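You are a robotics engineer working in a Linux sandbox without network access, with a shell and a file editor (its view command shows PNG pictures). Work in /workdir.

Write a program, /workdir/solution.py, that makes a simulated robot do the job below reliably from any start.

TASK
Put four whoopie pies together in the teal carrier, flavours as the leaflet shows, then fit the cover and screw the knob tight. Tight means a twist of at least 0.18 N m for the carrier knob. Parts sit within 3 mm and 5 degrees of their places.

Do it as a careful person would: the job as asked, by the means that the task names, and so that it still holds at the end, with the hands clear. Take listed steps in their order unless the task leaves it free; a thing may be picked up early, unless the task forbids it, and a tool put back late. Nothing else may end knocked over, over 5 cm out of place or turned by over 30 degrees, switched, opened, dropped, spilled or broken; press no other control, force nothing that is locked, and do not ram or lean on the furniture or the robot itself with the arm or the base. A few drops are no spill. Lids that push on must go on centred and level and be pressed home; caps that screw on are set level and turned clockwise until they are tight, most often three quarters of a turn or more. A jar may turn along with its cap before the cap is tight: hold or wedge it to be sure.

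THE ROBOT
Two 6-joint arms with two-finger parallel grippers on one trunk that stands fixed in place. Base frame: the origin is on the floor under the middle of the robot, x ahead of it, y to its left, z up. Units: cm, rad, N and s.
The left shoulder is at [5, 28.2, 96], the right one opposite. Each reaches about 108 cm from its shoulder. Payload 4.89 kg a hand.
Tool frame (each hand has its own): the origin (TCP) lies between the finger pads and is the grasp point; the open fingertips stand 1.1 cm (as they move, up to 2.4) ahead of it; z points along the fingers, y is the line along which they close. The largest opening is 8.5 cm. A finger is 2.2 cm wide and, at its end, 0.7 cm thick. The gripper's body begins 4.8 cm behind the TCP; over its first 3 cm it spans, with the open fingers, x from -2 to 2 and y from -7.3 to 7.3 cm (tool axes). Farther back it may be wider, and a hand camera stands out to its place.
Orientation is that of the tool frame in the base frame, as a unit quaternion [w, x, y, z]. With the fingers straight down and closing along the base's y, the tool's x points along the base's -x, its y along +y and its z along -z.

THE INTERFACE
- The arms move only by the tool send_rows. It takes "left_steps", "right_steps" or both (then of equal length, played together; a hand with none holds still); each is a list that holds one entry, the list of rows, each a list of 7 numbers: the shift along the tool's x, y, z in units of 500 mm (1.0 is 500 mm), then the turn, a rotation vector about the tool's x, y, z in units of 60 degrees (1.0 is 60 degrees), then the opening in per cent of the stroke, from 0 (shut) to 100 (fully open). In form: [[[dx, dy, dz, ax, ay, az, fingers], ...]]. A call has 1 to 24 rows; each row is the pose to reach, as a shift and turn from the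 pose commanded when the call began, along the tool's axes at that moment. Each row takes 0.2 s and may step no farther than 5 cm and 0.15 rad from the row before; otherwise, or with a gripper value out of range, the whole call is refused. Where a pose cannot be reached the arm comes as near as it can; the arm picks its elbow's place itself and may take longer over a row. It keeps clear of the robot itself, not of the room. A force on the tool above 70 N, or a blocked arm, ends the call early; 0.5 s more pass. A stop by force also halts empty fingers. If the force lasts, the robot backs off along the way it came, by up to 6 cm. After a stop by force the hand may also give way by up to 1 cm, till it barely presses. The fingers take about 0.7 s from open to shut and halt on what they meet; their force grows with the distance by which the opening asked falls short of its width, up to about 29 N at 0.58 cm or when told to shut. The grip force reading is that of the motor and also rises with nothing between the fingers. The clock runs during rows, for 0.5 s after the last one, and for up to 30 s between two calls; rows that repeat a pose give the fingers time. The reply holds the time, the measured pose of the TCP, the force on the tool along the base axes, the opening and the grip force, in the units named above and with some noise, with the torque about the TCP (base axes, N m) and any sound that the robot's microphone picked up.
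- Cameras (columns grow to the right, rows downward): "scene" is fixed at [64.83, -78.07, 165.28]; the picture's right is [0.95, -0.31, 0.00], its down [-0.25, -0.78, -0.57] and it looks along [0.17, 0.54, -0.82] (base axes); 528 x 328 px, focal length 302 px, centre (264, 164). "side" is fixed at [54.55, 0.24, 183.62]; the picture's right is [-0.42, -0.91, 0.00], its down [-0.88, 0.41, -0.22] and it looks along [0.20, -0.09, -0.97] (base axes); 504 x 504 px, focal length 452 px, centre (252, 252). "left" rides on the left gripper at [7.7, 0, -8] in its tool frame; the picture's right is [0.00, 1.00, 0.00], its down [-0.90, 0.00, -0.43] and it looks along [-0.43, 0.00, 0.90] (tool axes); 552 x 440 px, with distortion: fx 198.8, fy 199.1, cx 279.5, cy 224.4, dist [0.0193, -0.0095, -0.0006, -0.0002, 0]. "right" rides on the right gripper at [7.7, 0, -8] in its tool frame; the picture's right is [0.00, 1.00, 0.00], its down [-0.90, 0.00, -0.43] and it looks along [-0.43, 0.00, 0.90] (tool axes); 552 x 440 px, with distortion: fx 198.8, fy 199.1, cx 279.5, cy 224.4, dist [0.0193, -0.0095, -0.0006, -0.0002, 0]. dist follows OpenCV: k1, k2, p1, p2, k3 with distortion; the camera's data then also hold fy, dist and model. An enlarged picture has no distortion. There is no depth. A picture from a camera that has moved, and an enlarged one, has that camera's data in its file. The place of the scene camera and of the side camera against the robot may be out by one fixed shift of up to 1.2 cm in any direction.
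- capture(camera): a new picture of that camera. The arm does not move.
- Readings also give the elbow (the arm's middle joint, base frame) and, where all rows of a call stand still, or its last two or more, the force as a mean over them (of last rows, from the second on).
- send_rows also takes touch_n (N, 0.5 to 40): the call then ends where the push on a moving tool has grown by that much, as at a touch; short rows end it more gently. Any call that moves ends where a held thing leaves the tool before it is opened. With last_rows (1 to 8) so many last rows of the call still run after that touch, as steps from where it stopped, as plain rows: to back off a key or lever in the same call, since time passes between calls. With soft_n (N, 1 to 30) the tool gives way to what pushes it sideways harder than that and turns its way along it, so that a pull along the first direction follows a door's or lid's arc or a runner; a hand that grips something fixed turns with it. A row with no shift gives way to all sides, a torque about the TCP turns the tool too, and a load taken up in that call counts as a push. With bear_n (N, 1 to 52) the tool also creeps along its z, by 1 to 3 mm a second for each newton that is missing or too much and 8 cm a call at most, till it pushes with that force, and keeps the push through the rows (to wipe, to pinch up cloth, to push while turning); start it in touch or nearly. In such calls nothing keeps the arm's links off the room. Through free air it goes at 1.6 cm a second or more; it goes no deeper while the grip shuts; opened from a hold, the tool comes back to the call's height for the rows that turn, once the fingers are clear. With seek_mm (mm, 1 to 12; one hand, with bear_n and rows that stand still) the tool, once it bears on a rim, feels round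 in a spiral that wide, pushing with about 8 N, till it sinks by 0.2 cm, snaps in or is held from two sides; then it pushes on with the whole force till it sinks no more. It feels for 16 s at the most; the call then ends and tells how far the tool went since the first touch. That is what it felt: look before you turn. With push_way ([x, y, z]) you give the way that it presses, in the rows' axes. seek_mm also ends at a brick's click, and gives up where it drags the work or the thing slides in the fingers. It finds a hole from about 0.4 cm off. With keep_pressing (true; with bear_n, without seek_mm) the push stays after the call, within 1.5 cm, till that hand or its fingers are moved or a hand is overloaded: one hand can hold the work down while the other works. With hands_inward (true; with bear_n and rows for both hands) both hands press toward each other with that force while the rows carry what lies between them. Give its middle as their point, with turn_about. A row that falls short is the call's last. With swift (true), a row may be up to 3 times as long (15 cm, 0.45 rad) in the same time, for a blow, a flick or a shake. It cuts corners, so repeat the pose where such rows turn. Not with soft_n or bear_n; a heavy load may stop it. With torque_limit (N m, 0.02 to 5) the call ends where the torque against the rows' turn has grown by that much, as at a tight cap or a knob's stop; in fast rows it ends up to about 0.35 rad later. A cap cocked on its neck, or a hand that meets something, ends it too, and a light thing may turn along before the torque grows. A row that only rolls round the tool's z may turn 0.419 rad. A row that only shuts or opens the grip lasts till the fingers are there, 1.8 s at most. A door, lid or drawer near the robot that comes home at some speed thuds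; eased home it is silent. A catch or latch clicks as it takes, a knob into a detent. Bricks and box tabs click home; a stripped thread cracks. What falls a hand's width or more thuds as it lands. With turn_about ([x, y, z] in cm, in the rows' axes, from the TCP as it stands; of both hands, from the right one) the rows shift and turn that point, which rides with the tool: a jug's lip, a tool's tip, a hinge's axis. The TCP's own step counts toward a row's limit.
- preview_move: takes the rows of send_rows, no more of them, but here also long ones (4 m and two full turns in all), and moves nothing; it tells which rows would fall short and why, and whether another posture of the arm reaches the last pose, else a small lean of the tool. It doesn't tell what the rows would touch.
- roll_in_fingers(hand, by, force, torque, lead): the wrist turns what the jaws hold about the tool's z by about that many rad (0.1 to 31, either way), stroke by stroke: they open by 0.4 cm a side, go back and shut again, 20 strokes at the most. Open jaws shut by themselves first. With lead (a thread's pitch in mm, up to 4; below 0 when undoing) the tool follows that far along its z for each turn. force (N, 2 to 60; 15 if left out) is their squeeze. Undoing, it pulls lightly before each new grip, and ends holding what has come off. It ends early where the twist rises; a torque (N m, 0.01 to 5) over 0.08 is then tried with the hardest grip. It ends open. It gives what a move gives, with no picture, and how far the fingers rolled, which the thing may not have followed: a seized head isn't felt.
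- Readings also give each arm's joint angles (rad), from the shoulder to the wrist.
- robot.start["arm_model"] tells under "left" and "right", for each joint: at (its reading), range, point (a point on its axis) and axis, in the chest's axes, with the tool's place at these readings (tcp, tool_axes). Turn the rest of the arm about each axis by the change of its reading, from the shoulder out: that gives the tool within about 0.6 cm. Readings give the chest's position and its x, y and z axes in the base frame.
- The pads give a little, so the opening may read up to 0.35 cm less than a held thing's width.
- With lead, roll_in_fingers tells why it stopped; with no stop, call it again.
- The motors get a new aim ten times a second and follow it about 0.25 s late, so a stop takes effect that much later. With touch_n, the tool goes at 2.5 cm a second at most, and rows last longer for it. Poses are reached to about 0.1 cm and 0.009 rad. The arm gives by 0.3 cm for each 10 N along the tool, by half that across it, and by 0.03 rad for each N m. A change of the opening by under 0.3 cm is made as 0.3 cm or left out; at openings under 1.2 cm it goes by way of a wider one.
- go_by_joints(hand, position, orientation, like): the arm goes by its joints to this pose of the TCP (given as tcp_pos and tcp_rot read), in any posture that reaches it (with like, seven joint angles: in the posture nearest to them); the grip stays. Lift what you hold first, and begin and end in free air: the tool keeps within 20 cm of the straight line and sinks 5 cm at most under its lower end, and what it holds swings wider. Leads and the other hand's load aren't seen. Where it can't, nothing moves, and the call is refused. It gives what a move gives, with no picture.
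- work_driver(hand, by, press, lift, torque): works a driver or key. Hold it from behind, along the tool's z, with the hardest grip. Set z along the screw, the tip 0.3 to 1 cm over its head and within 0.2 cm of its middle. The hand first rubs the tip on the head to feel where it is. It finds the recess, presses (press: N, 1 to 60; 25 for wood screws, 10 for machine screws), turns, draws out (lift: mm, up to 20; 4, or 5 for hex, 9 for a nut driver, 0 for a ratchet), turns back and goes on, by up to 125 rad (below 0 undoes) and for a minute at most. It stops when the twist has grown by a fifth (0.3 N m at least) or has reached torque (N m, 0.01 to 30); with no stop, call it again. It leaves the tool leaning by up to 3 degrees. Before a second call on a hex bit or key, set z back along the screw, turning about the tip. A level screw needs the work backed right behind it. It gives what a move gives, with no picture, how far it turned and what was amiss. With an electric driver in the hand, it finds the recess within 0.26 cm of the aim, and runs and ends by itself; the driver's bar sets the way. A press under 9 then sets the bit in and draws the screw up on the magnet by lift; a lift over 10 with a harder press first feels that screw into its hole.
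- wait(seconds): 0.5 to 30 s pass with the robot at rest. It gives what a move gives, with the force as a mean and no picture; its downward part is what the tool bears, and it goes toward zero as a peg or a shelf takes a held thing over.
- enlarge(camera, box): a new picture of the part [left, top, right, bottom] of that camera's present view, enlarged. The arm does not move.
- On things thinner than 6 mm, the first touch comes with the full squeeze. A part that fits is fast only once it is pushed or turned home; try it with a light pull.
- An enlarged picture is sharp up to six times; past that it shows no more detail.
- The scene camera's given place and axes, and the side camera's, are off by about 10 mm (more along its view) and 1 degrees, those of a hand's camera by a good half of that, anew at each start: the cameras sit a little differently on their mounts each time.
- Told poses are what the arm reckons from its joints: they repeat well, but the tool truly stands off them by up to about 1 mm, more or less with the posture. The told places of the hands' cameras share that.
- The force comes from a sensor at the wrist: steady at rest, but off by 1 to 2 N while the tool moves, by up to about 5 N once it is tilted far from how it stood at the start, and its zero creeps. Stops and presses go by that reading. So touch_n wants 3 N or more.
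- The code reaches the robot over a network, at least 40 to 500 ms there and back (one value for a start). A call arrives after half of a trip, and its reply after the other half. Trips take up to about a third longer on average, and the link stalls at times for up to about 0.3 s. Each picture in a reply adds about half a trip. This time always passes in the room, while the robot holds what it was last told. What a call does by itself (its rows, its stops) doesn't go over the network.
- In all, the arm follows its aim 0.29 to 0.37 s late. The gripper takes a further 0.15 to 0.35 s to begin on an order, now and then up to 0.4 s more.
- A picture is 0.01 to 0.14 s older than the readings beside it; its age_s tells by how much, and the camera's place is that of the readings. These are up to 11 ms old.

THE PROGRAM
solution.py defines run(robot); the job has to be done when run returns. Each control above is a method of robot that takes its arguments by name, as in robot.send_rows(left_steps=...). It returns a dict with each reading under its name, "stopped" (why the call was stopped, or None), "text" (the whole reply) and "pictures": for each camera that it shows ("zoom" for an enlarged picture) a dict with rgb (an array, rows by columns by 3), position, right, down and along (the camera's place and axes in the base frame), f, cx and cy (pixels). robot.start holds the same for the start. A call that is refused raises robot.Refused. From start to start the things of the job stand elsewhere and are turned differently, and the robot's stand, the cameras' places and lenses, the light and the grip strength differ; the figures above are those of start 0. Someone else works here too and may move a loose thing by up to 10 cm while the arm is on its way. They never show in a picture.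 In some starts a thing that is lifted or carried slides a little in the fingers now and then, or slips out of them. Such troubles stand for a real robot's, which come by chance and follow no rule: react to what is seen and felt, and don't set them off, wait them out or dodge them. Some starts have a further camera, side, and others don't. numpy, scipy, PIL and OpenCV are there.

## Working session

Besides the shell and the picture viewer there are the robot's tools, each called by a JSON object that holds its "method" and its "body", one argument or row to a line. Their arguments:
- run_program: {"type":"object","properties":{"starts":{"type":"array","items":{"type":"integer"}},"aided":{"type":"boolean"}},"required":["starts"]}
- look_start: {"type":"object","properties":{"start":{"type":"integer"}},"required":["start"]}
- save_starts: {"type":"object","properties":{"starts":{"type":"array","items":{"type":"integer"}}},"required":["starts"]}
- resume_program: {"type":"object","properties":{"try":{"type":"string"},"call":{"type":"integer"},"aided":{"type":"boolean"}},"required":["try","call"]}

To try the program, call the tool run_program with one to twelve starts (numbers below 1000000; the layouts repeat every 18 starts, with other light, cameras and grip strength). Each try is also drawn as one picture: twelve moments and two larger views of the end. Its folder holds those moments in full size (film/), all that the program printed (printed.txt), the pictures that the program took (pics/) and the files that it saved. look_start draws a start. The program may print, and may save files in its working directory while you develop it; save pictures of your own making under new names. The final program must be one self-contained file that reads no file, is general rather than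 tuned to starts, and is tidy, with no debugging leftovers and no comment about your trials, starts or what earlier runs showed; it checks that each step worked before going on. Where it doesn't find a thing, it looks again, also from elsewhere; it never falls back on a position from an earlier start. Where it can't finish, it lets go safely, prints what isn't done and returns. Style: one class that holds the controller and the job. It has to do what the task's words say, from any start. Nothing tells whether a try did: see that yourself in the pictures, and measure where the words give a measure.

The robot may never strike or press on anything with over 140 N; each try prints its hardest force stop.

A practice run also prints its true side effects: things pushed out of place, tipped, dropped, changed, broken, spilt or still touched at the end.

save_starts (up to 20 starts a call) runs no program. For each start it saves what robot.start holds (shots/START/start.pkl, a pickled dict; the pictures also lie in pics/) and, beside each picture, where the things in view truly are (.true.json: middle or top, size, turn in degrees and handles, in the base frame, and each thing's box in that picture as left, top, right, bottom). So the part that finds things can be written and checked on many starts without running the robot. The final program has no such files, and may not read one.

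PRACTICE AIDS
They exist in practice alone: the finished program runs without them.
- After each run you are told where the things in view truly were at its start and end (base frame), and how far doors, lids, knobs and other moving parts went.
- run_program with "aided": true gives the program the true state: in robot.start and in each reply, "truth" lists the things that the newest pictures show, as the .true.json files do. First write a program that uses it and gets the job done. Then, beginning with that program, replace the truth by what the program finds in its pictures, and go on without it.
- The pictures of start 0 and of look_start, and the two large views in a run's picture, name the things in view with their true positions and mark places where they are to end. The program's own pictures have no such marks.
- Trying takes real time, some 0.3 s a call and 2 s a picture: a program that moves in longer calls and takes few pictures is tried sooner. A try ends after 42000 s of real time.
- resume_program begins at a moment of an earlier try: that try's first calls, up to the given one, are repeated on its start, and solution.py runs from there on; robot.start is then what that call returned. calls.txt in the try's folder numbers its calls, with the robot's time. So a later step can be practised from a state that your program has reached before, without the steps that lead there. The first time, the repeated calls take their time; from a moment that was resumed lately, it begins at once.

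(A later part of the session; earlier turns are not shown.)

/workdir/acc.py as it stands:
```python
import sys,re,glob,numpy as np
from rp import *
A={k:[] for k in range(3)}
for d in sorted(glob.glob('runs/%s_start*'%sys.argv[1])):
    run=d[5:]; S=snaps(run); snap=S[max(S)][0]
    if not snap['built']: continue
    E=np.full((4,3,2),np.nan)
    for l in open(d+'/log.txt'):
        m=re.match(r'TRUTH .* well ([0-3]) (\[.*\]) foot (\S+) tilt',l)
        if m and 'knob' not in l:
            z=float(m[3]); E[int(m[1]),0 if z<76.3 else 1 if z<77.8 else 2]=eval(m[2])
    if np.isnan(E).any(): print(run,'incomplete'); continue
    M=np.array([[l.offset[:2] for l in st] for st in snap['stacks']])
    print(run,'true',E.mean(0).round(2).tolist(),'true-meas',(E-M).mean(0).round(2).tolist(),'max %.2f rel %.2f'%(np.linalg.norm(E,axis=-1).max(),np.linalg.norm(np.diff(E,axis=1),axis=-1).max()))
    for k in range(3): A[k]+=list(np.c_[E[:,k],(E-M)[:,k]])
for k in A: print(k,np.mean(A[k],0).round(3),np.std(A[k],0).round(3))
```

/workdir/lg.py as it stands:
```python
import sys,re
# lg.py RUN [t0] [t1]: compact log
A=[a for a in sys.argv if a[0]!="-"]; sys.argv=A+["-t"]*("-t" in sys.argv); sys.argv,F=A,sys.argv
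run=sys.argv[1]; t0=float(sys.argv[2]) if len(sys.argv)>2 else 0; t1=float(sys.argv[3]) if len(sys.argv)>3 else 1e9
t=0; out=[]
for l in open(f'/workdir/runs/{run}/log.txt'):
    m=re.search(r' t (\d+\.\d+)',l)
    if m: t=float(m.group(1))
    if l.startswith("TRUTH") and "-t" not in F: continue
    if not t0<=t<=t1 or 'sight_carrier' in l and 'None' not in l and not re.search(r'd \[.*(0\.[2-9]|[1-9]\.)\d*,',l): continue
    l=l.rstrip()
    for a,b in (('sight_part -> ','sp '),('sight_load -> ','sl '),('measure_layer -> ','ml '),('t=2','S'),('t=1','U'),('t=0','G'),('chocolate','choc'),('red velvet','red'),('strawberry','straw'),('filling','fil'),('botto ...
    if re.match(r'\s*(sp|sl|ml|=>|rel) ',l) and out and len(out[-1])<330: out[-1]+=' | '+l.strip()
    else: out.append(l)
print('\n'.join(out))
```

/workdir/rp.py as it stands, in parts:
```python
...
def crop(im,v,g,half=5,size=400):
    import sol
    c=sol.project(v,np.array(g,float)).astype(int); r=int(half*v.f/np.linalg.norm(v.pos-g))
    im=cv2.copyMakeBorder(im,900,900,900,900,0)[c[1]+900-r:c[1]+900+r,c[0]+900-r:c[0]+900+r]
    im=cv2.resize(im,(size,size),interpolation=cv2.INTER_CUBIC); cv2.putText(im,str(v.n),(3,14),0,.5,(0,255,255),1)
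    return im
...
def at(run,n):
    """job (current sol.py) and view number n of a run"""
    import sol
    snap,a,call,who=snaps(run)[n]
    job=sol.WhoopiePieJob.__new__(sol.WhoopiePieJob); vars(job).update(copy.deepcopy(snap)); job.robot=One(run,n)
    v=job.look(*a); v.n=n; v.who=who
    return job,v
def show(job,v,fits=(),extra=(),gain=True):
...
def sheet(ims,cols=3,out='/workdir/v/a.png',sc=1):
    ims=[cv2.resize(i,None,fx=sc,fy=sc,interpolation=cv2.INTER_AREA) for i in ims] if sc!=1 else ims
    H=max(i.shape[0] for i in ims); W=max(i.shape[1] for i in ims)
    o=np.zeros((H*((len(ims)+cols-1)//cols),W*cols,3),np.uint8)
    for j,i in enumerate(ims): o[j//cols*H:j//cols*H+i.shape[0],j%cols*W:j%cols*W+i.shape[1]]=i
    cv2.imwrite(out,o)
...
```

{"method": "run_program", "body": {
  "starts": [38,39,40,41,42,43,44,45,46,47,48,49],
  "aided": true
}}

```text
start 38: the program ran to its end; ended at 1148 s after 502 calls; force stops 0; side effects: none; picture: runs/025_start38/film.png
truly, at the start (base frame, cm): pie carrier middle [83.5, -11.4, 78.8], turned 83.0 degrees; chocolate cake cap middle [74.8, 9.9, 75.3], turned 169.0 degrees; marshmallow filling middle [81.5, -35.7, 75.0], turned -79.0 degrees; chocolate cake cap middle [76.4, 18.4, 75.3], turned -101.0 degrees; red velvet cake cap middle [66.3, 11.5, 75.3], turned -151.0 degrees; marshmallow filling middle [66.5, -46.7, 75.0], turned -79.0 degrees; red velvet cake cap middle [84.8, 16.8, 75.3], turned -31.0 degrees; chocolate cake cap middle [78.0, 26.8, 75.3], turned -111.0 degrees; mint filling middle [65.0, -38.9, 75.0], turned -79.0 degrees; chocolate cake cap middle [69.5, 28.4, 75.3], turned 39.0 degrees; vanilla cake cap middle [67.9, 19.9, 75.3], turned -71.0 degrees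; strawberry filling middle [73.1, -37.3, 75.0], turned -79.0 degrees; vanilla cake cap middle [83.2, 8.3, 75.3], turned 109.0 degrees; carrier cover middle [81.5, -52.3, 78.3], turned -79.0 degrees; carrier knob middle [86.4, 25.2, 75.9], turned -101.0 degrees; filling tray middle [77.3, -48.2, 74.5], turned -79.0 degrees
truly, at the end (base frame, cm): pie carrier middle [83.5, -11.4, 78.8], turned 83.0 degrees; chocolate cake cap middle [87.2, -16.2, 76.3], turned 164.0 degrees; marshmallow filling middle [79.8, -6.7, 77.8], turned -29.0 degrees; chocolate cake cap middle [87.1, -16.1, 79.4], turned -146.0 degrees; red velvet cake cap middle [78.8, -15.2, 76.3], turned -151.0 degrees; marshmallow filling middle [78.8, -15.2, 77.8], turned -78.0 degrees; red velvet cake cap middle [78.8, -15.2, 79.4], turned -19.0 degrees; chocolate cake cap middle [79.8, -6.7, 76.3], turned -114.0 degrees; mint filling middle [87.1, -16.1, 77.8], turned -83.0 degrees; chocolate cake cap middle [79.8, -6.7, 79.4], turned 5.0 degrees; vanilla cake cap middle [88.2, -7.7, 76.3], turned -72.0 degrees; strawberry filling middle [88.2, -7.7, 77.8], turned -4.0 degrees; vanilla cake cap middle [88.2, -7.8, 79.4], turned 108.0 degrees; carrier cover middle [83.5, -11.5, 78.5], turned -84.0 degrees; carrier knob middle [83.5, -11.4, 83.9], turned -120.0 degrees; filling tray middle [77.3, -48.2, 74.5], turned -79.0 degrees
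Done: four pies are in the carrier, the cover is on and the knob is tight.

start 39: the program ran to its end; ended at 1130 s after 544 calls; force stops 0; side effects: none; picture: runs/025_start39/film.png
truly, at the start (base frame, cm): pie carrier middle [82.8, -12.9, 78.8], turned -79.0 degrees; chocolate cake cap middle [82.4, 10.2, 75.3], turned -176.0 degrees; marshmallow filling middle [91.6, -37.7, 75.0], turned -97.0 degrees; chocolate cake cap middle [81.8, 18.8, 75.3], turned -86.0 degrees; red velvet cake cap middle [73.8, 9.6, 75.3], turned -136.0 degrees; marshmallow filling middle [74.0, -43.7, 75.0], turned -97.0 degrees; red velvet cake cap middle [90.3, 19.5, 75.3], turned -16.0 degrees; chocolate cake cap middle [81.1, 27.4, 75.3], turned -96.0 degrees; mint filling middle [74.9, -35.7, 75.0], turned -97.0 degrees; chocolate cake cap middle [72.5, 26.7, 75.3], turned 54.0 degrees; vanilla cake cap middle [73.2, 18.2, 75.3], turned -56.0 degrees; strawberry filling middle [83.2, -36.7, 75.0], turned -97.0 degrees; vanilla cake cap middle [91.0, 10.9, 75.3], turned 124.0 degrees; carrier cover middle [86.7, -53.5, 78.3], turned -97.0 degrees; carrier knob middle [89.7, 28.1, 75.9], turned -86.0 degrees; cake tray middle [81.8, 18.8, 74.5], turned -86.0 degrees
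truly, at the end (base frame, cm): pie carrier middle [82.8, -12.8, 78.8], turned -79.0 degrees; chocolate cake cap middle [87.9, -16.2, 76.3], turned -86.0 degrees; marshmallow filling middle [77.9, -9.5, 77.8], turned -132.0 degrees; chocolate cake cap middle [77.9, -9.5, 79.4], turned -106.0 degrees; red velvet cake cap middle [79.5, -17.8, 76.3], turned -125.0 degrees; marshmallow filling middle [79.5, -17.7, 77.8], turned -82.0 degrees; red velvet cake cap middle [79.5, -17.7, 79.4], turned -9.0 degrees; chocolate cake cap middle [77.9, -9.4, 76.3], turned -86.0 degrees; mint filling middle [87.8, -16.1, 77.8], turned -97.0 degrees; chocolate cake cap middle [87.8, -16.1, 79.4], turned 34.0 degrees; vanilla cake cap middle [86.1, -7.9, 76.3], turned -40.0 degrees; strawberry filling middle [86.2, -7.9, 77.8], turned -52.0 degrees; vanilla cake cap middle [86.2, -7.9, 79.4], turned 135.0 degrees; carrier cover middle [82.9, -12.9, 78.5], turned -87.0 degrees; carrier knob middle [82.8, -12.8, 83.9], turned -95.0 degrees; filling tray middle [83.8, -48.4, 74.5], turned -97.0 degrees
Done: four pies are in the carrier, the cover is on and the knob is tight.

start 40: the program ran to its end; ended at 1194 s after 553 calls; force stops 0; side effects: none; picture: runs/025_start40/film.png
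truly, at the start (base frame, cm): pie carrier middle [88.1, -12.2, 78.8], turned -101.0 degrees; chocolate cake cap middle [81.3, 10.6, 75.3], turned 173.0 degrees; marshmallow filling middle [93.0, -32.4, 75.0], turned -94.0 degrees; chocolate cake cap middle [82.3, 19.2, 75.3], turned -97.0 degrees; red velvet cake cap middle [72.7, 11.7, 75.3], turned -147.0 degrees; marshmallow filling middle [75.7, -39.3, 75.0], turned -94.0 degrees; red velvet cake cap middle [90.8, 18.1, 75.3], turned -27.0 degrees; chocolate cake cap middle [83.4, 27.7, 75.3], turned -107.0 degrees; mint filling middle [76.3, -31.3, 75.0], turned -94.0 degrees; chocolate cake cap middle [74.8, 28.8, 75.3], turned 43.0 degrees; vanilla cake cap middle [73.8, 20.2, 75.3], turned -67.0 degrees; strawberry filling middle [84.5, -31.9, 75.0], turned -94.0 degrees; vanilla cake cap middle [89.8, 9.6, 75.3], turned 113.0 degrees; carrier cover middle [88.8, -48.5, 78.3], turned -94.0 degrees; carrier knob middle [91.9, 26.7, 75.9], turned -97.0 degrees; cake tray middle [82.3, 19.2, 74.5], turned -97.0 degrees
truly, at the end (base frame, cm): pie carrier middle [88.1, -12.2, 78.8], turned -101.0 degrees; chocolate cake cap middle [91.5, -17.0, 76.3], turned -113.0 degrees; marshmallow filling middle [84.7, -7.2, 77.8], turned -145.0 degrees; chocolate cake cap middle [91.4, -17.0, 79.4], turned -138.0 degrees; red velvet cake cap middle [83.1, -15.6, 76.3], turned -146.0 degrees; marshmallow filling middle [83.1, -15.6, 77.8], turned -89.0 degrees; red velvet cake cap middle [83.1, -15.5, 79.4], turned -16.0 degrees; chocolate cake cap middle [84.6, -7.2, 76.3], turned -115.0 degrees; mint filling middle [91.4, -17.1, 77.8], turned -104.0 degrees; chocolate cake cap middle [84.7, -7.2, 79.4], turned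 4.0 degrees; vanilla cake cap middle [93.1, -8.7, 76.3], turned -67.0 degrees; strawberry filling middle [93.0, -8.8, 77.8], turned -64.0 degrees; vanilla cake cap middle [93.0, -8.8, 79.4], turned 113.0 degrees; carrier cover middle [88.0, -12.1, 78.5], turned -104.0 degrees; carrier knob middle [88.1, -12.2, 83.9], turned -114.0 degrees; filling tray middle [85.8, -43.5, 74.5], turned -94.0 degrees
Done: four pies are in the carrier, the cover is on and the knob is tight.

start 41: the program ran to its end; ended at 1084 s after 469 calls; force stops 0; side effects: none; picture: runs/025_start41/film.png
truly, at the start (base frame, cm): pie carrier middle [81.0, -13.7, 78.8], turned -89.0 degrees; chocolate cake cap middle [77.9, 4.1, 75.3], turned -180.0 degrees; marshmallow filling middle [81.9, -31.7, 75.0], turned -84.0 degrees; chocolate cake cap middle [77.8, 12.7, 75.3], turned -90.0 degrees; red velvet cake cap middle [69.3, 4.0, 75.3], turned -140.0 degrees; marshmallow filling middle [66.0, -41.4, 75.0], turned -84.0 degrees; red velvet cake cap middle [86.4, 12.7, 75.3], turned -20.0 degrees; chocolate cake cap middle [77.8, 21.3, 75.3], turned -100.0 degrees; mint filling middle [65.2, -33.4, 75.0], turned -84.0 degrees; chocolate cake cap middle [69.2, 21.2, 75.3], turned 50.0 degrees; vanilla cake cap middle [69.2, 12.6, 75.3], turned -60.0 degrees; strawberry filling middle [73.4, -32.6, 75.0], turned -84.0 degrees; vanilla cake cap middle [86.5, 4.1, 75.3], turned 120.0 degrees; carrier cover middle [80.5, -48.2, 78.3], turned -84.0 degrees; carrier knob middle [86.4, 21.3, 75.9], turned -90.0 degrees; cake tray middle [77.8, 12.7, 74.5], turned -90.0 degrees
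truly, at the end (base frame, cm): pie carrier middle [81.0, -13.6, 78.8], turned -90.0 degrees; chocolate cake cap middle [85.3, -17.8, 76.3], turned 180.0 degrees; marshmallow filling middle [76.6, -9.4, 77.8], turned -135.0 degrees; chocolate cake cap middle [76.7, -9.5, 79.4], turned -110.0 degrees; red velvet cake cap middle [76.8, -17.9, 76.3], turned -139.0 degrees; marshmallow filling middle [76.7, -17.8, 77.8], turned -89.0 degrees; red velvet cake cap middle [76.7, -17.9, 79.4], turned -19.0 degrees; chocolate cake cap middle [76.7, -9.4, 76.3], turned -99.0 degrees; mint filling middle [85.3, -17.8, 77.8], turned -41.0 degrees; chocolate cake cap middle [85.3, -17.8, 79.4], turned 19.0 degrees; vanilla cake cap middle [85.2, -9.3, 76.3], turned -60.0 degrees; strawberry filling middle [85.2, -9.4, 77.8], turned -46.0 degrees; vanilla cake cap middle [85.2, -9.4, 79.4], turned 130.0 degrees; carrier cover middle [81.0, -13.6, 78.5], turned -80.0 degrees; carrier knob middle [81.0, -13.6, 83.9], turned -106.0 degrees; filling tray middle [76.7, -43.8, 74.5], turned -84.0 degrees
Done: four pies are in the carrier, the cover is on and the knob is tight.

start 42: the program ran to its end; ended at 1264 s after 619 calls; force stops 0; side effects: none; picture: runs/025_start42/film.png
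truly, at the start (base frame, cm): pie carrier middle [90.1, -17.4, 78.8], turned -100.0 degrees; chocolate cake cap middle [83.6, 9.2, 75.3], turned -166.0 degrees; marshmallow filling middle [91.6, -37.3, 75.0], turned -89.0 degrees; chocolate cake cap middle [81.5, 17.5, 75.3], turned -76.0 degrees; red velvet cake cap middle [75.2, 7.1, 75.3], turned -126.0 degrees; marshmallow filling middle [74.9, -45.7, 75.0], turned -89.0 degrees; red velvet cake cap middle [89.9, 19.6, 75.3], turned -6.0 degrees; chocolate cake cap middle [79.5, 25.9, 75.3], turned -86.0 degrees; mint filling middle [74.8, -37.7, 75.0], turned -89.0 degrees; chocolate cake cap middle [71.1, 23.9, 75.3], turned 64.0 degrees; vanilla cake cap middle [73.2, 15.5, 75.3], turned -46.0 degrees; strawberry filling middle [83.1, -37.5, 75.0], turned -89.0 degrees; vanilla cake cap middle [91.9, 11.2, 75.3], turned 134.0 degrees; carrier cover middle [88.8, -53.7, 78.3], turned -89.0 degrees; carrier knob middle [87.8, 27.9, 75.9], turned -76.0 degrees; cake tray middle [81.5, 17.5, 74.5], turned -76.0 degrees
truly, at the end (base frame, cm): pie carrier middle [90.0, -17.2, 78.8], turned -100.0 degrees; chocolate cake cap middle [93.5, -22.1, 76.3], turned -96.0 degrees; marshmallow filling middle [86.7, -12.2, 77.8], turned -145.0 degrees; chocolate cake cap middle [86.6, -12.1, 79.4], turned -116.0 degrees; red velvet cake cap middle [85.1, -20.6, 76.3], turned -127.0 degrees; marshmallow filling middle [85.2, -20.7, 77.8], turned -86.0 degrees; red velvet cake cap middle [85.1, -20.6, 79.4], turned 3.0 degrees; chocolate cake cap middle [86.8, -12.3, 76.3], turned -91.0 degrees; mint filling middle [93.3, -22.1, 77.8], turned -96.0 degrees; chocolate cake cap middle [93.3, -22.1, 79.4], turned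 13.0 degrees; vanilla cake cap middle [94.9, -13.8, 76.3], turned -41.0 degrees; strawberry filling middle [94.9, -13.7, 77.8], turned -59.0 degrees; vanilla cake cap middle [94.9, -13.7, 79.4], turned 135.0 degrees; carrier cover middle [90.0, -17.2, 78.5], turned -99.0 degrees; carrier knob middle [90.0, -17.2, 83.9], turned -88.0 degrees; filling tray middle [85.3, -49.0, 74.5], turned -89.0 degrees
Done: four pies are in the carrier, the cover is on and the knob is tight.

start 43: the program ran to its end; ended at 1476 s after 752 calls; force stops 0; side effects: none; picture: runs/025_start43/film.png
truly, at the start (base frame, cm): pie carrier middle [80.7, -16.7, 78.8], turned -96.0 degrees; chocolate cake cap middle [80.5, 6.5, 75.3], turned -169.0 degrees; marshmallow filling middle [85.5, -35.5, 75.0], turned -91.0 degrees; chocolate cake cap middle [78.9, 15.0, 75.3], turned -79.0 degrees; red velvet cake cap middle [72.1, 4.9, 75.3], turned -129.0 degrees; marshmallow filling middle [68.5, -43.1, 75.0], turned -91.0 degrees; red velvet cake cap middle [87.4, 16.6, 75.3], turned -9.0 degrees; chocolate cake cap middle [77.3, 23.4, 75.3], turned -89.0 degrees; mint filling middle [68.7, -35.1, 75.0], turned -91.0 degrees; chocolate cake cap middle [68.9, 21.8, 75.3], turned 61.0 degrees; vanilla cake cap middle [70.5, 13.4, 75.3], turned -49.0 degrees; strawberry filling middle [77.0, -35.3, 75.0], turned -91.0 degrees; vanilla cake cap middle [89.0, 8.1, 75.3], turned 131.0 degrees; carrier cover middle [82.1, -51.7, 78.3], turned -91.0 degrees; carrier knob middle [85.8, 25.0, 75.9], turned -79.0 degrees
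truly, at the end (base frame, cm): pie carrier middle [80.7, -16.7, 78.8], turned -96.0 degrees; chocolate cake cap middle [84.6, -21.2, 76.3], turned -172.0 degrees; marshmallow filling middle [77.0, -12.0, 77.8], turned -138.0 degrees; chocolate cake cap middle [78.8, 14.7, 75.3], turned -80.0 degrees; red velvet cake cap middle [76.0, -20.5, 76.3], turned -130.0 degrees; marshmallow filling middle [76.1, -20.5, 77.8], turned -91.0 degrees; red velvet cake cap middle [76.0, -20.5, 79.4], turned -19.0 degrees; chocolate cake cap middle [77.0, -12.0, 76.3], turned -94.0 degrees; mint filling middle [84.5, -21.2, 77.8], turned -96.0 degrees; chocolate cake cap middle [68.8, 21.6, 75.3], turned 60.0 degrees; vanilla cake cap middle [85.4, -12.9, 76.3], turned -48.0 degrees; strawberry filling middle [85.4, -12.9, 77.8], turned -56.0 degrees; vanilla cake cap middle [77.3, -1.9, 75.5], turned 140.0 degrees; carrier cover middle [82.1, -51.7, 78.3], turned -91.0 degrees; carrier knob middle [85.7, 24.7, 75.9], turned -80.0 degrees; filling tray middle [78.8, -46.8, 74.5], turned -91.0 degrees
Stopped: the vanilla top cannot be brought to its place. Not done: 3 of the 12 pie layers, the cover, the knob.

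start 44: the program ran to its end; ended at 1660 s after 718 calls; force stops 0; side effects: none; picture: runs/025_start44/film.png
truly, at the start (base frame, cm): pie carrier middle [85.1, -10.6, 78.8], turned -93.0 degrees; chocolate cake cap middle [81.6, 15.9, 75.3], turned 173.0 degrees; marshmallow filling middle [91.9, -32.7, 75.0], turned -94.0 degrees; chocolate cake cap middle [82.7, 24.4, 75.3], turned -97.0 degrees; red velvet cake cap middle [73.0, 16.9, 75.3], turned -147.0 degrees; marshmallow filling middle [74.6, -39.6, 75.0], turned -94.0 degrees; red velvet cake cap middle [91.2, 23.3, 75.3], turned -27.0 degrees; chocolate cake cap middle [83.7, 32.9, 75.3], turned -107.0 degrees; mint filling middle [75.1, -31.6, 75.0], turned -94.0 degrees; chocolate cake cap middle [75.2, 34.0, 75.3], turned 43.0 degrees; vanilla cake cap middle [74.1, 25.5, 75.3], turned -67.0 degrees; strawberry filling middle [83.4, -32.1, 75.0], turned -94.0 degrees; vanilla cake cap middle [90.1, 14.8, 75.3], turned 113.0 degrees; carrier cover middle [87.7, -48.8, 78.3], turned -94.0 degrees; carrier knob middle [92.3, 31.8, 75.9], turned -97.0 degrees; cake tray middle [82.7, 24.4, 74.5], turned -97.0 degrees
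truly, at the end (base frame, cm): pie carrier middle [85.0, -10.7, 78.8], turned -94.0 degrees; chocolate cake cap middle [88.9, -15.2, 76.3], turned 171.0 degrees; marshmallow filling middle [81.3, -6.1, 77.8], turned -141.0 degrees; chocolate cake cap middle [89.0, -15.2, 79.4], turned -134.0 degrees; red velvet cake cap middle [80.4, -14.6, 76.3], turned -149.0 degrees; marshmallow filling middle [80.6, -14.5, 77.8], turned -95.0 degrees; red velvet cake cap middle [80.6, -14.6, 79.4], turned -22.0 degrees; chocolate cake cap middle [81.3, -6.1, 76.3], turned -111.0 degrees; mint filling middle [88.9, -15.2, 77.8], turned -96.0 degrees; chocolate cake cap middle [81.2, -6.1, 79.4], turned 14.0 degrees; vanilla cake cap middle [89.5, -6.8, 76.3], turned -57.0 degrees; strawberry filling middle [89.7, -6.8, 77.8], turned -49.0 degrees; vanilla cake cap middle [89.6, -6.7, 79.4], turned 111.0 degrees; carrier cover middle [85.0, -10.7, 78.5], turned -100.0 degrees; carrier knob middle [85.0, -10.7, 83.9], turned -116.0 degrees; filling tray middle [84.6, -43.7, 74.5], turned -94.0 degrees
Done: four pies are in the carrier, the cover is on and the knob is tight.

start 45: the program ran to its end; ended at 1164 s after 561 calls; force stops 0; side effects: none; picture: runs/025_start45/film.png
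truly, at the start (base frame, cm): pie carrier middle [78.4, -12.0, 78.8], turned -106.0 degrees; chocolate cake cap middle [81.6, 8.4, 75.3], turned 178.0 degrees; marshmallow filling middle [81.6, -33.0, 75.0], turned -92.0 degrees; chocolate cake cap middle [81.9, 16.9, 75.3], turned -92.0 degrees; red velvet cake cap middle [73.0, 8.7, 75.3], turned -142.0 degrees; marshmallow filling middle [64.5, -40.3, 75.0], turned -92.0 degrees; red velvet cake cap middle [90.5, 16.6, 75.3], turned -22.0 degrees; chocolate cake cap middle [82.2, 25.5, 75.3], turned -102.0 degrees; mint filling middle [64.8, -32.3, 75.0], turned -92.0 degrees; chocolate cake cap middle [73.6, 25.8, 75.3], turned 48.0 degrees; vanilla cake cap middle [73.3, 17.3, 75.3], turned -62.0 degrees; strawberry filling middle [73.1, -32.7, 75.0], turned -92.0 degrees; vanilla cake cap middle [90.2, 8.0, 75.3], turned 118.0 degrees; carrier cover middle [77.8, -49.2, 78.3], turned -92.0 degrees; carrier knob middle [90.8, 25.2, 75.9], turned -92.0 degrees; filling tray middle [74.6, -44.2, 74.5], turned -92.0 degrees
truly, at the end (base frame, cm): pie carrier middle [78.4, -12.0, 78.8], turned -106.0 degrees; chocolate cake cap middle [81.3, -17.3, 76.3], turned 157.0 degrees; marshmallow filling middle [75.5, -6.7, 77.8], turned -148.0 degrees; chocolate cake cap middle [75.5, -6.7, 79.4], turned -137.0 degrees; red velvet cake cap middle [73.2, -14.8, 76.3], turned -142.0 degrees; marshmallow filling middle [73.2, -14.9, 77.8], turned -92.0 degrees; red velvet cake cap middle [73.3, -14.8, 79.4], turned -19.0 degrees; chocolate cake cap middle [75.5, -6.8, 76.3], turned -120.0 degrees; mint filling middle [81.3, -17.3, 77.8], turned -107.0 degrees; chocolate cake cap middle [81.3, -17.3, 79.4], turned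 1.0 degrees; vanilla cake cap middle [83.6, -9.1, 76.3], turned -62.0 degrees; strawberry filling middle [83.7, -9.1, 77.8], turned -62.0 degrees; vanilla cake cap middle [83.7, -9.2, 79.4], turned 117.0 degrees; carrier cover middle [78.4, -12.1, 78.5], turned -113.0 degrees; carrier knob middle [78.4, -12.0, 83.9], turned -106.0 degrees; filling tray middle [74.6, -44.2, 74.5], turned -92.0 degrees
Done: four pies are in the carrier, the cover is on and the knob is tight.

start 46: the program ran to its end; ended at 1026 s after 495 calls; force stops 0; side effects: none; picture: runs/025_start46/film.png
truly, at the start (base frame, cm): pie carrier middle [79.8, -16.4, 78.8], turned -99.0 degrees; chocolate cake cap middle [74.9, 7.7, 75.3], turned 164.0 degrees; marshmallow filling middle [84.5, -35.2, 75.0], turned -87.0 degrees; chocolate cake cap middle [77.2, 16.0, 75.3], turned -106.0 degrees; red velvet cake cap middle [66.6, 10.0, 75.3], turned -156.0 degrees; marshmallow filling middle [68.1, -44.0, 75.0], turned -87.0 degrees; red velvet cake cap middle [85.5, 13.7, 75.3], turned -36.0 degrees; chocolate cake cap middle [79.5, 24.2, 75.3], turned -116.0 degrees; mint filling middle [67.7, -36.0, 75.0], turned -87.0 degrees; chocolate cake cap middle [71.2, 26.6, 75.3], turned 34.0 degrees; vanilla cake cap middle [68.9, 18.3, 75.3], turned -76.0 degrees; strawberry filling middle [76.0, -35.6, 75.0], turned -87.0 degrees; vanilla cake cap middle [83.2, 5.4, 75.3], turned 104.0 degrees; carrier cover middle [82.2, -51.6, 78.3], turned -87.0 degrees; carrier knob middle [87.8, 21.9, 75.9], turned -106.0 degrees; cake tray middle [77.2, 16.0, 74.5], turned -106.0 degrees
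truly, at the end (base frame, cm): pie carrier middle [79.7, -16.4, 78.8], turned -87.0 degrees; chocolate cake cap middle [84.3, -20.4, 76.3], turned 170.0 degrees; marshmallow filling middle [75.1, -12.3, 77.8], turned -126.0 degrees; chocolate cake cap middle [84.2, -20.5, 79.4], turned -139.0 degrees; red velvet cake cap middle [75.6, -20.9, 76.3], turned -145.0 degrees; marshmallow filling middle [75.7, -20.9, 77.8], turned -76.0 degrees; red velvet cake cap middle [75.7, -20.9, 79.4], turned -34.0 degrees; chocolate cake cap middle [75.1, -12.3, 76.3], turned -109.0 degrees; mint filling middle [84.2, -20.5, 77.8], turned -81.0 degrees; chocolate cake cap middle [75.1, -12.4, 79.4], turned 6.0 degrees; vanilla cake cap middle [84.0, -11.9, 76.3], turned -65.0 degrees; strawberry filling middle [83.9, -11.9, 77.8], turned -53.0 degrees; vanilla cake cap middle [83.9, -11.9, 79.4], turned 115.0 degrees; carrier cover middle [79.8, -16.4, 78.5], turned -86.0 degrees; carrier knob middle [79.7, -16.4, 83.9], turned -116.0 degrees; filling tray middle [78.5, -47.0, 74.5], turned -87.0 degrees
Done: four pies are in the carrier, the cover is on and the knob is tight.

start 47: the program ran to its end; ended at 999 s after 495 calls; force stops 0; side effects: none; picture: runs/025_start47/film.png
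truly, at the start (base frame, cm): pie carrier middle [76.7, -16.4, 78.8], turned 5.0 degrees; chocolate cake cap middle [82.2, 5.4, 75.3], turned -167.0 degrees; marshmallow filling middle [84.7, -35.2, 75.0], turned -86.0 degrees; chocolate cake cap middle [80.3, 13.8, 75.3], turned -77.0 degrees; red velvet cake cap middle [73.9, 3.4, 75.3], turned -127.0 degrees; marshmallow filling middle [68.5, -44.5, 75.0], turned -86.0 degrees; red velvet cake cap middle [88.6, 15.7, 75.3], turned -7.0 degrees; chocolate cake cap middle [78.3, 22.1, 75.3], turned -87.0 degrees; mint filling middle [67.9, -36.5, 75.0], turned -86.0 degrees; chocolate cake cap middle [69.9, 20.2, 75.3], turned 63.0 degrees; vanilla cake cap middle [71.9, 11.8, 75.3], turned -47.0 degrees; strawberry filling middle [76.2, -35.9, 75.0], turned -86.0 degrees; vanilla cake cap middle [90.6, 7.4, 75.3], turned 133.0 degrees; carrier cover middle [82.8, -51.7, 78.3], turned -86.0 degrees; carrier knob middle [86.7, 24.1, 75.9], turned -77.0 degrees; cake tray middle [80.3, 13.8, 74.5], turned -77.0 degrees
truly, at the end (base frame, cm): pie carrier middle [76.7, -16.4, 78.8], turned 5.0 degrees; chocolate cake cap middle [81.2, -20.2, 76.3], turned -166.0 degrees; marshmallow filling middle [72.1, -12.5, 77.8], turned -131.0 degrees; chocolate cake cap middle [72.1, -12.5, 79.4], turned -86.0 degrees; red velvet cake cap middle [72.9, -20.9, 76.3], turned -126.0 degrees; marshmallow filling middle [72.9, -20.9, 77.8], turned -80.0 degrees; red velvet cake cap middle [72.9, -21.0, 79.4], turned 8.0 degrees; chocolate cake cap middle [72.1, -12.5, 76.3], turned -82.0 degrees; mint filling middle [81.2, -20.2, 77.8], turned -80.0 degrees; chocolate cake cap middle [81.2, -20.4, 79.4], turned 40.0 degrees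; vanilla cake cap middle [80.5, -11.8, 76.3], turned -41.0 degrees; strawberry filling middle [80.6, -11.8, 77.8], turned -45.0 degrees; vanilla cake cap middle [80.6, -11.8, 79.4], turned 140.0 degrees; carrier cover middle [76.7, -16.3, 78.5], turned -77.0 degrees; carrier knob middle [76.7, -16.4, 83.9], turned -83.0 degrees; filling tray middle [79.1, -47.2, 74.5], turned -86.0 degrees
Stopped: the knob does not run down tight. Not done: 0 of the 12 pie layers, the knob.

start 48: the program ran to its end; ended at 1134 s after 485 calls; force stops 0; side effects: none; picture: runs/025_start48/film.png
truly, at the start (base frame, cm): pie carrier middle [76.8, -15.1, 78.8], turned -87.0 degrees; chocolate cake cap middle [79.8, 7.5, 75.3], turned -165.0 degrees; marshmallow filling middle [84.8, -34.7, 75.0], turned -88.0 degrees; chocolate cake cap middle [77.6, 15.8, 75.3], turned -75.0 degrees; red velvet cake cap middle [71.5, 5.3, 75.3], turned -125.0 degrees; marshmallow filling middle [68.4, -43.4, 75.0], turned -88.0 degrees; red velvet cake cap middle [85.9, 18.0, 75.3], turned -5.0 degrees; chocolate cake cap middle [75.4, 24.1, 75.3], turned -85.0 degrees; mint filling middle [68.0, -35.4, 75.0], turned -88.0 degrees; chocolate cake cap middle [67.1, 21.9, 75.3], turned 65.0 degrees; vanilla cake cap middle [69.3, 13.6, 75.3], turned -45.0 degrees; strawberry filling middle [76.3, -35.0, 75.0], turned -88.0 degrees; vanilla cake cap middle [88.1, 9.7, 75.3], turned 135.0 degrees; carrier cover middle [82.4, -51.1, 78.3], turned -88.0 degrees; carrier knob middle [83.7, 26.3, 75.9], turned -75.0 degrees
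truly, at the end (base frame, cm): pie carrier middle [76.7, -15.2, 78.8], turned -88.0 degrees; chocolate cake cap middle [81.2, -19.3, 76.3], turned -157.0 degrees; marshmallow filling middle [72.3, -11.1, 77.8], turned -136.0 degrees; chocolate cake cap middle [72.3, -11.0, 79.4], turned -81.0 degrees; red velvet cake cap middle [72.5, -19.6, 76.3], turned -121.0 degrees; marshmallow filling middle [72.5, -19.6, 77.8], turned -88.0 degrees; red velvet cake cap middle [72.5, -19.6, 79.4], turned 5.0 degrees; chocolate cake cap middle [72.2, -11.1, 76.3], turned -85.0 degrees; mint filling middle [81.1, -19.3, 77.8], turned -88.0 degrees; chocolate cake cap middle [81.0, -19.4, 79.4], turned 34.0 degrees; vanilla cake cap middle [80.8, -10.8, 76.3], turned -42.0 degrees; strawberry filling middle [80.8, -10.8, 77.8], turned -64.0 degrees; vanilla cake cap middle [80.7, -10.8, 79.4], turned 134.0 degrees; carrier cover middle [76.7, -15.3, 78.5], turned -84.0 degrees; carrier knob middle [76.7, -15.2, 83.9], turned -87.0 degrees; filling tray middle [78.8, -46.4, 74.5], turned -88.0 degrees
Done: four pies are in the carrier, the cover is on and the knob is tight.

start 49: the program ran to its end; ended at 965 s after 481 calls; force stops 0; side effects: none; picture: runs/025_start49/film.png
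truly, at the start (base frame, cm): pie carrier middle [81.5, -13.2, 78.8], turned -91.0 degrees; chocolate cake cap middle [75.6, 8.0, 75.3], turned 175.0 degrees; marshmallow filling middle [84.9, -33.6, 75.0], turned -90.0 degrees; chocolate cake cap middle [76.4, 16.5, 75.3], turned -95.0 degrees; red velvet cake cap middle [67.0, 8.7, 75.3], turned -145.0 degrees; marshmallow filling middle [68.1, -41.7, 75.0], turned -90.0 degrees; red velvet cake cap middle [84.9, 15.7, 75.3], turned -25.0 degrees; chocolate cake cap middle [77.1, 25.1, 75.3], turned -105.0 degrees; mint filling middle [68.1, -33.7, 75.0], turned -90.0 degrees; chocolate cake cap middle [68.6, 25.9, 75.3], turned 45.0 degrees; vanilla cake cap middle [67.8, 17.3, 75.3], turned -65.0 degrees; strawberry filling middle [76.4, -33.6, 75.0], turned -90.0 degrees; vanilla cake cap middle [84.1, 7.2, 75.3], turned 115.0 degrees; carrier cover middle [81.8, -49.9, 78.3], turned -90.0 degrees; carrier knob middle [85.7, 24.3, 75.9], turned -95.0 degrees; cake tray middle [76.4, 16.5, 74.5], turned -95.0 degrees
truly, at the end (base frame, cm): pie carrier middle [81.4, -13.2, 78.8], turned -91.0 degrees; chocolate cake cap middle [85.5, -17.5, 76.3], turned 174.0 degrees; marshmallow filling middle [77.2, -8.9, 77.8], turned -131.0 degrees; chocolate cake cap middle [85.5, -17.5, 79.4], turned -145.0 degrees; red velvet cake cap middle [77.2, -17.3, 76.3], turned -145.0 degrees; marshmallow filling middle [77.2, -17.4, 77.8], turned -90.0 degrees; red velvet cake cap middle [77.0, -17.3, 79.4], turned -17.0 degrees; chocolate cake cap middle [77.2, -9.0, 76.3], turned -105.0 degrees; mint filling middle [85.5, -17.5, 77.8], turned -90.0 degrees; chocolate cake cap middle [77.2, -8.9, 79.4], turned 25.0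 degrees; vanilla cake cap middle [85.7, -9.0, 76.3], turned -66.0 degrees; strawberry filling middle [85.8, -9.1, 77.8], turned -54.0 degrees; vanilla cake cap middle [85.7, -9.1, 79.4], turned 119.0 degrees; carrier cover middle [81.4, -13.3, 78.5], turned -90.0 degrees; carrier knob middle [81.4, -13.2, 83.9], turned -109.0 degrees; filling tray middle [78.4, -45.1, 74.5], turned -90.0 degrees
Done: four pies are in the carrier, the cover is on and the knob is tight.
```

```bash
cd /workdir; python acc.py 025; python lg.py 025_start47 780 | cut -c1-330
```

```text
025_start38 true [[0.0, -0.05], [-0.02, -0.02], [-0.02, -0.05]] true-meas [[-0.0, -0.04], [-0.03, -0.03], [-0.02, -0.04]] max 0.11 rel 0.14
025_start39 true [[0.05, -0.02], [0.05, 0.0], [0.05, 0.0]] true-meas [[0.07, -0.05], [0.04, -0.02], [0.04, -0.02]] max 0.14 rel 0.14
025_start40 true [[-0.02, 0.08], [-0.05, 0.02], [-0.05, 0.08]] true-meas [[-0.03, 0.03], [-0.03, 0.02], [-0.05, 0.02]] max 0.18 rel 0.14
025_start41 true [[0.0, 0.0], [-0.05, 0.0], [-0.02, -0.05]] true-meas [[-0.01, -0.03], [-0.03, -0.0], [-0.05, -0.04]] max 0.16 rel 0.14
025_start42 true [[0.08, 0.0], [0.02, 0.02], [-0.02, 0.08]] true-meas [[0.03, -0.02], [0.02, -0.0], [-0.03, 0.0]] max 0.24 rel 0.20
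025_start44 true [[0.02, 0.02], [0.12, 0.05], [0.1, 0.05]] true-meas [[0.0, 0.03], [0.02, 0.06], [0.01, 0.05]] max 0.25 rel 0.22
025_start45 true [[0.0, 0.0], [0.02, 0.0], [0.05, 0.0]] true-meas [[0.0, 0.01], [0.0, -0.0], [0.02, 0.01]] max 0.19 rel 0.14
025_start46 true [[0.05, 0.02], [0.02, 0.0], [0.02, -0.02]] true-meas [[0.03, 0.04], [0.04, 0.02], [0.03, -0.01]] max 0.29 rel 0.14
025_start47 true [[-0.02, 0.05], [0.0, 0.05], [0.0, -0.02]] true-meas [[-0.03, 0.04], [-0.0, 0.04], [-0.02, 0.02]] max 0.17 rel 0.20
025_start48 true [[-0.02, 0.0], [-0.02, 0.0], [-0.08, 0.0]] true-meas [[-0.01, 0.03], [-0.02, 0.01], [-0.06, 0.02]] max 0.14 rel 0.14
025_start49 true [[-0.0, 0.0], [0.02, -0.02], [-0.05, 0.0]] true-meas [[0.01, 0.01], [0.01, -0.02], [-0.03, 0.01]] max 0.14 rel 0.22
0 [0.011 0.009 0.007 0.004] [0.095 0.061 0.063 0.051]
1 [0.011 0.009 0.    0.006] [0.087 0.055 0.055 0.044]
2 [-0.002  0.005 -0.014  0.002] [0.075 0.075 0.06  0.051]
      ! call 484 t 815.10 stopped in row 12 (R hand): the force on the tool changed by as much as was asked; the  [76.60,-16.36,87.18] gap 3.28 18.10 F [0,0.10,0.80] T [-0.05,0.01,0.02]
      ~ move R [76.56,-16.4,12.82] None False calls 1 off [0.04,0.04,0.3] yaw0 lean-0 lower
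      ! call 485 t 816.80   [76.60,-16.35,87.18] gap 3.28 18.10 F [-1,-0.20,6.40] T [-0.06,0.08,0.02]
 tighten t 816.80
      ! call 486 t 886.90   [76.69,-16.37,87.01] gap 4.88 0 F [0.90,-0.30,0.20] T [0.06,0.11,0.02] 18.15
      ! call 487 t 953.70   [76.72,-16.37,86.87] gap 4.88 0 F [0.60,0.10,0.50] T [-0.02,0.07,0.01] 15.71
      ! call 488 t 990.50 the twist at the wrist rose to the torque asked for  [76.73,-16.40,86.89] gap 4.88 0.10 F [0.20,-0.20,0.80] T [0.04,0.01,0.01] 3.54
END t 998.30 calls 493 pics 115 real 1314.39
```

```bash
cd /workdir; python lg.py 025_start43 480 1000 | cut -c1-400
```

```text
 inspect [2] t 484 | ml v59 2 = [0.01,0.13] | => True
add_layer 3 t 484
 pick R <fil white [85.48,-35.49,0.4] U> fil 0 t 484 | sp R <fil white [85.51,-35.48,0.4] S> fil 13 = v60 | sp R <fil white [85.52,-35.46,0.4] S> fil 5 = v61 | sl v62 = True [-0.04,-0.0,2.42] 4.64 0.90 | => True [-0.04,-0.0,2.42] 4.64 0.90 yaw40 lean-0 | sl v63 = True [0.03,0.0,2.42] 4.64 1 | sl v64 = True [-0.01,0.0,2.42] 4.64 1
 rel <fil white [77.06,-11.99,3.23] S>
 inspect [3] t 530.70 | ml v65 3 = [0.05,-0.02] | => True
inspect t 530.70 | ml v66 0 = [-0.04,-0.03] | ml v66 1 = [-0.02,-0.08] | ml v66 2 = [0.0,0.13] | ml v66 3 = [0.03,-0.0] | => True
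add_layer 0 t 533.30
 find_relay_spot -> <top red [87.15,16.5,0.4] U> top = [71.91,5.32,0.4]
 pick L <top red [87.15,16.5,0.4] U> top 0 t 540.10 | sp L <top red [87.15,16.5,0.4] S> top 13 = v68 | sp L <top red [87.17,16.49,0.4] S> top 5 = v69 | => True [0.05,-0.0,2.33] 5.04 1.40 yaw10 lean-0
 put_down [71.91,5.32,0.4] t 562.90 | rel <top red [71.97,5.36,0.39] S>
 recover t 579.60
 pick R <top red [71.97,5.36,0.39] S> top 0 t 579.60 | sp R <top red [72.18,5.43,0.4] S> top 13 = v70 | sp R <top red [72.19,5.41,0.4] S> top 5 = v71 | => True [-0.08,-0.0,2.34] 5.08 1.40 yaw-0 lean-0 | sl v72 = True [-0.11,0.0,2.34] 5.08 0.80 | sl v73 = True [-0.1,-0.0,2.34] 5.08 1.30 | rel <top red [76.0,-20.51,4.48] S>
 inspect [0] t 630.70 | ml v74 0 = [-0.07,-0.09] | => True
add_layer 1 t 630.70
 find_relay_spot -> <top vanilla [88.76,8.04,0.4] U> top = [71.91,5.57,0.4]
 pick L <top vanilla [88.76,8.04,0.4] U> top 0 t 637.30 | sp L <top vanilla [88.73,8.05,0.4] S> top 13 = v76 | sp L <top vanilla [88.77,8.04,0.4] S> top 5 = v77 | => True [0.03,-0.0,2.3] 5.08 1.10 yaw-0 lean-0
 put_down [71.91,5.57,0.4] t 658.40 | rel <top vanilla [71.85,5.64,0.43] S>
 recover t 672.90
 pick R <top vanilla [71.85,5.64,0.43] S> top 0 t 672.90 | sp R <top vanilla [72.1,5.68,0.4] S> top 13 = v78 | sp R <top vanilla [72.14,5.66,0.4] S> top 5 = v79 | => True [-0.02,0.0,2.37] 5.04 1.60 yaw-0 lean0
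      ! call 346 t 704.20 stopped in row 4 (R hand): the held thing L the tool; the commanded pose is now the thud [80.02,-5.31,86.96] gap 4.95 0 F [-0.10,0.40,0.50] T [-0.08,-0.03,0]
  squeezes -> R = False | sl v80 = False
      ~ move R [85.43,-12.86,12.97] yaw-0 lean-0 False calls 6 off [-5.4,7.55,-0.08] yaw-0 lean-0 carry_over
 recover t 710.50
  survey 0 top vanilla t 712
   inspect t 712 | ml v81 0 = [-0.08,-0.05] | ml v81 1 = [-0.02,-0.08] | ml v81 2 = [0.01,0.12] | ml v81 3 = [0.03,0.0] | => True
  survey -> = None <cover teal [82.06,-51.72,0.4] U>
   <top choc [68.65,21.76,0.4] U>
   <top choc [78.7,14.93,0.4] U>
   <knob white [85.55,24.89,0.4] U>
   <top vanilla [76.97,-1.41,0.7] S> {'R': np.float32(0.10911697),'L': np.float32(0.17019168)} [80.74,-16.65]
 inspect t 736.10 | ml v88 0 = [-0.08,-0.05] | ml v88 1 = [-0.01,-0.08] | ml v88 2 = [0.01,0.13] | ml v88 3 = [0.03,-0.0] | => True
add_layer 1 t 746.90
 find_relay_spot -> <top vanilla [76.97,-1.41,0.7] S> top = [72.16,5.07,0.4]
 pick R <top vanilla [76.97,-1.41,0.7] S> top 0 t 753.70 | sp R <top vanilla [77.27,-1.44,0.7] S> top 13 = v90 | sp R <top vanilla [77.41,-1.31,0.7] S> top 5 = v91
      ! call 384 t 779.60 stopped in row 15 (R hand): the force on the tool changed by as much as was asked; the  [77.38,-1.31,76.85] gap 6.49 0.30 F [0.30,0.30,1.50] T [0,0.10,0.01]
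      ~ move R [77.41,-1.31,2.67] None False calls 1 off [-0.03,0.0,0.12] yaw55 lean-0 lower
   squeezes -> R = False | sl v92 = False | => False
 recover t 792.60
  survey 0 top vanilla t 794.80
   inspect t 794.80 | ml v93 0 = [-0.07,-0.05] | ml v93 1 = [-0.02,-0.07] | ml v93 2 = [0.01,0.13] | ml v93 3 = [0.03,-0.0] | => True
  survey -> = None <cover teal [82.06,-51.7,0.4] U>
   <top choc [68.64,21.76,0.4] U>
   <top choc [78.69,14.93,0.4] U>
   <knob white [85.56,24.91,0.4] U>
   <top vanilla [77.08,-1.55,0.7] S> {'R': np.float32(0.10911697),'L': np.float32(0.17019168)} [80.74,-16.65]
 find_relay_spot -> <top vanilla [77.08,-1.55,0.7] S> top = [71.91,5.57,0.4]
 pick R <top vanilla [77.08,-1.55,0.7] S> top 0 t 825.70 | sp R <top vanilla [77.38,-1.41,0.7] S> top 13 = v101 | sp R <top vanilla [77.35,-1.45,0.7] S> top 5 = v102
      ! call 421 t 851.20 stopped in row 15 (R hand): the force on the tool changed by as much as was asked; the  [77.32,-1.44,76.86] gap 6.49 0.20 F [-0.10,0,1.60] T [0,0.02,0.01]
      ~ move R [77.35,-1.45,2.67] None False calls 1 off [-0.03,0.01,0.13] yaw55 lean0 lower
   squeezes -> R = False | sl v103 = False | => False
 recover t 864.10
  survey 0 top vanilla t 866.20
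   inspect t 866.20 | ml v104 0 = [-0.08,-0.05] | ml v104 1 = [-0.01,-0.08] | ml v104 2 = [0.01,0.13] | ml v104 3 = [0.03,-0.0] | => True
  survey -> = None <cover teal [82.07,-51.68,0.4] U>
   <top choc [68.64,21.75,0.4] U>
   <top choc [78.69,14.9,0.4] U>
   <knob white [85.55,24.9,0.4] U>
   <top vanilla [77.25,-1.71,0.4] S> {'R': np.float32(0.10911697),'L': np.float32(0.17019168)} [80.75,-16.64]
 find_relay_spot -> <top vanilla [77.25,-1.71,0.4] S> top = [72.16,5.32,0.4]
 pick R <top vanilla [77.25,-1.71,0.4] S> top 0 t 899.90 | sp R <top vanilla [77.55,-1.58,0.4] S> top 13 = v112 | sp R <top vanilla [77.51,-1.28,0.4] S> top 5 = v113
      ! call 459 t 924.10 stopped in row 14 (R hand): the force on the tool changed by as much as was asked; the  [77.54,-1.26,76.85] gap 6.49 0.20 F [0.40,0.10,1.60] T [-0.02,0.05,0.02]
      ~ move R [77.51,-1.28,2.67] None False calls 1 off [0.03,0.02,0.12] yaw65 lean0 lower
   squeezes -> R = False | sl v114 = False | => False
 recover t 937.10
  survey 0 top vanilla t 939.30
   inspect t 939.30 | ml v115 0 = [-0.07,-0.05] | ml v115 1 = [-0.02,-0.07] | ml v115 2 = [0.01,0.12] | ml v115 3 = [0.03,-0.0] | => True
  survey -> = None <cover teal [82.06,-51.72,0.4] U>
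   <top choc [68.64,21.76,0.4] U>
   <top choc [78.69,14.91,0.4] U>
   <knob white [85.55,24.92,0.4] U>
   <top vanilla [77.23,-1.6,0.7] S> {'R': np.float32(0.10911697),'L': np.float32(0.17019168)} [80.74,-16.63]
 find_relay_spot -> <top vanilla [77.23,-1.6,0.7] S> top = [72.16,5.07,0.4]
 pick R <top vanilla [77.23,-1.6,0.7] S> top 0 t 971.90 | sp R <top vanilla [77.53,-1.63,0.7] S> top 13 = v123 | sp R <top vanilla [77.49,-1.5,0.7] S> top 5 = v124
      ! call 497 t 997.40 stopped in row 15 (R hand): the force on the tool changed by as much as was asked; the  [77.46,-1.52,76.88] gap 6.49 0.30 F [0.40,-0.30,1.70] T [0.04,0.06,0]
      ~ move R [77.49,-1.5,2.67] None False calls 1 off [-0.03,-0.02,0.15] yaw60 lean-0 lower
   squeezes -> R = False | sl v125 = False | => False
```

```bash
cd /workdir; grep TRUTH runs/025_start43/log.txt; cat > q.py <<'EOF'
from rp import *
import sol
run='025_start43'; ims=[]
for n in (90,91,92,101,102,103):
    job,v=at(run,n); ims.append(crop(show(job,v),v,[77.3,-1.6,1.2],7,430))
sheet(ims,3)
EOF
python q.py
```

```text
TRUTH carrier [80.7, -16.7, 78.8] -6.00 mine [80.78, -16.65, 0.0] -5.98
TRUTH chocolate cake well 3 [1.88, 26.74] foot 74.40 tilt 0
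TRUTH chocolate cake well 3 [-8.12, 33.64] foot 74.40 tilt 0
TRUTH vanilla cake c well 3 [0.38, 10.14] foot 73.70 tilt 14
TRUTH carrier knob well 1 [0.34, 37.62] foot 74.40 tilt 0
TRUTH chocolate cake well 2 [0.12, 0.16] foot 75.40 tilt 180
TRUTH red velvet cak well 0 [-0.04, -0.02] foot 75.40 tilt 180
TRUTH chocolate cake well 3 [0.08, 0.04] foot 75.40 tilt 180
TRUTH vanilla cake c well 1 [0.04, 0.02] foot 75.40 tilt 180
TRUTH marshmallow fi well 3 [0.08, 0.04] foot 77.20 tilt 0
TRUTH marshmallow fi well 0 [0.06, -0.02] foot 77.20 tilt 0
TRUTH mint filling well 2 [0.02, 0.16] foot 77.20 tilt 0
TRUTH strawberry fil well 1 [0.04, 0.02] foot 77.20 tilt 0
TRUTH carrier cover well 2 [-2.38, -30.34] foot 74.40 tilt 0
TRUTH red velvet cak well 0 [-0.04, -0.02] foot 78.50 tilt 0
```

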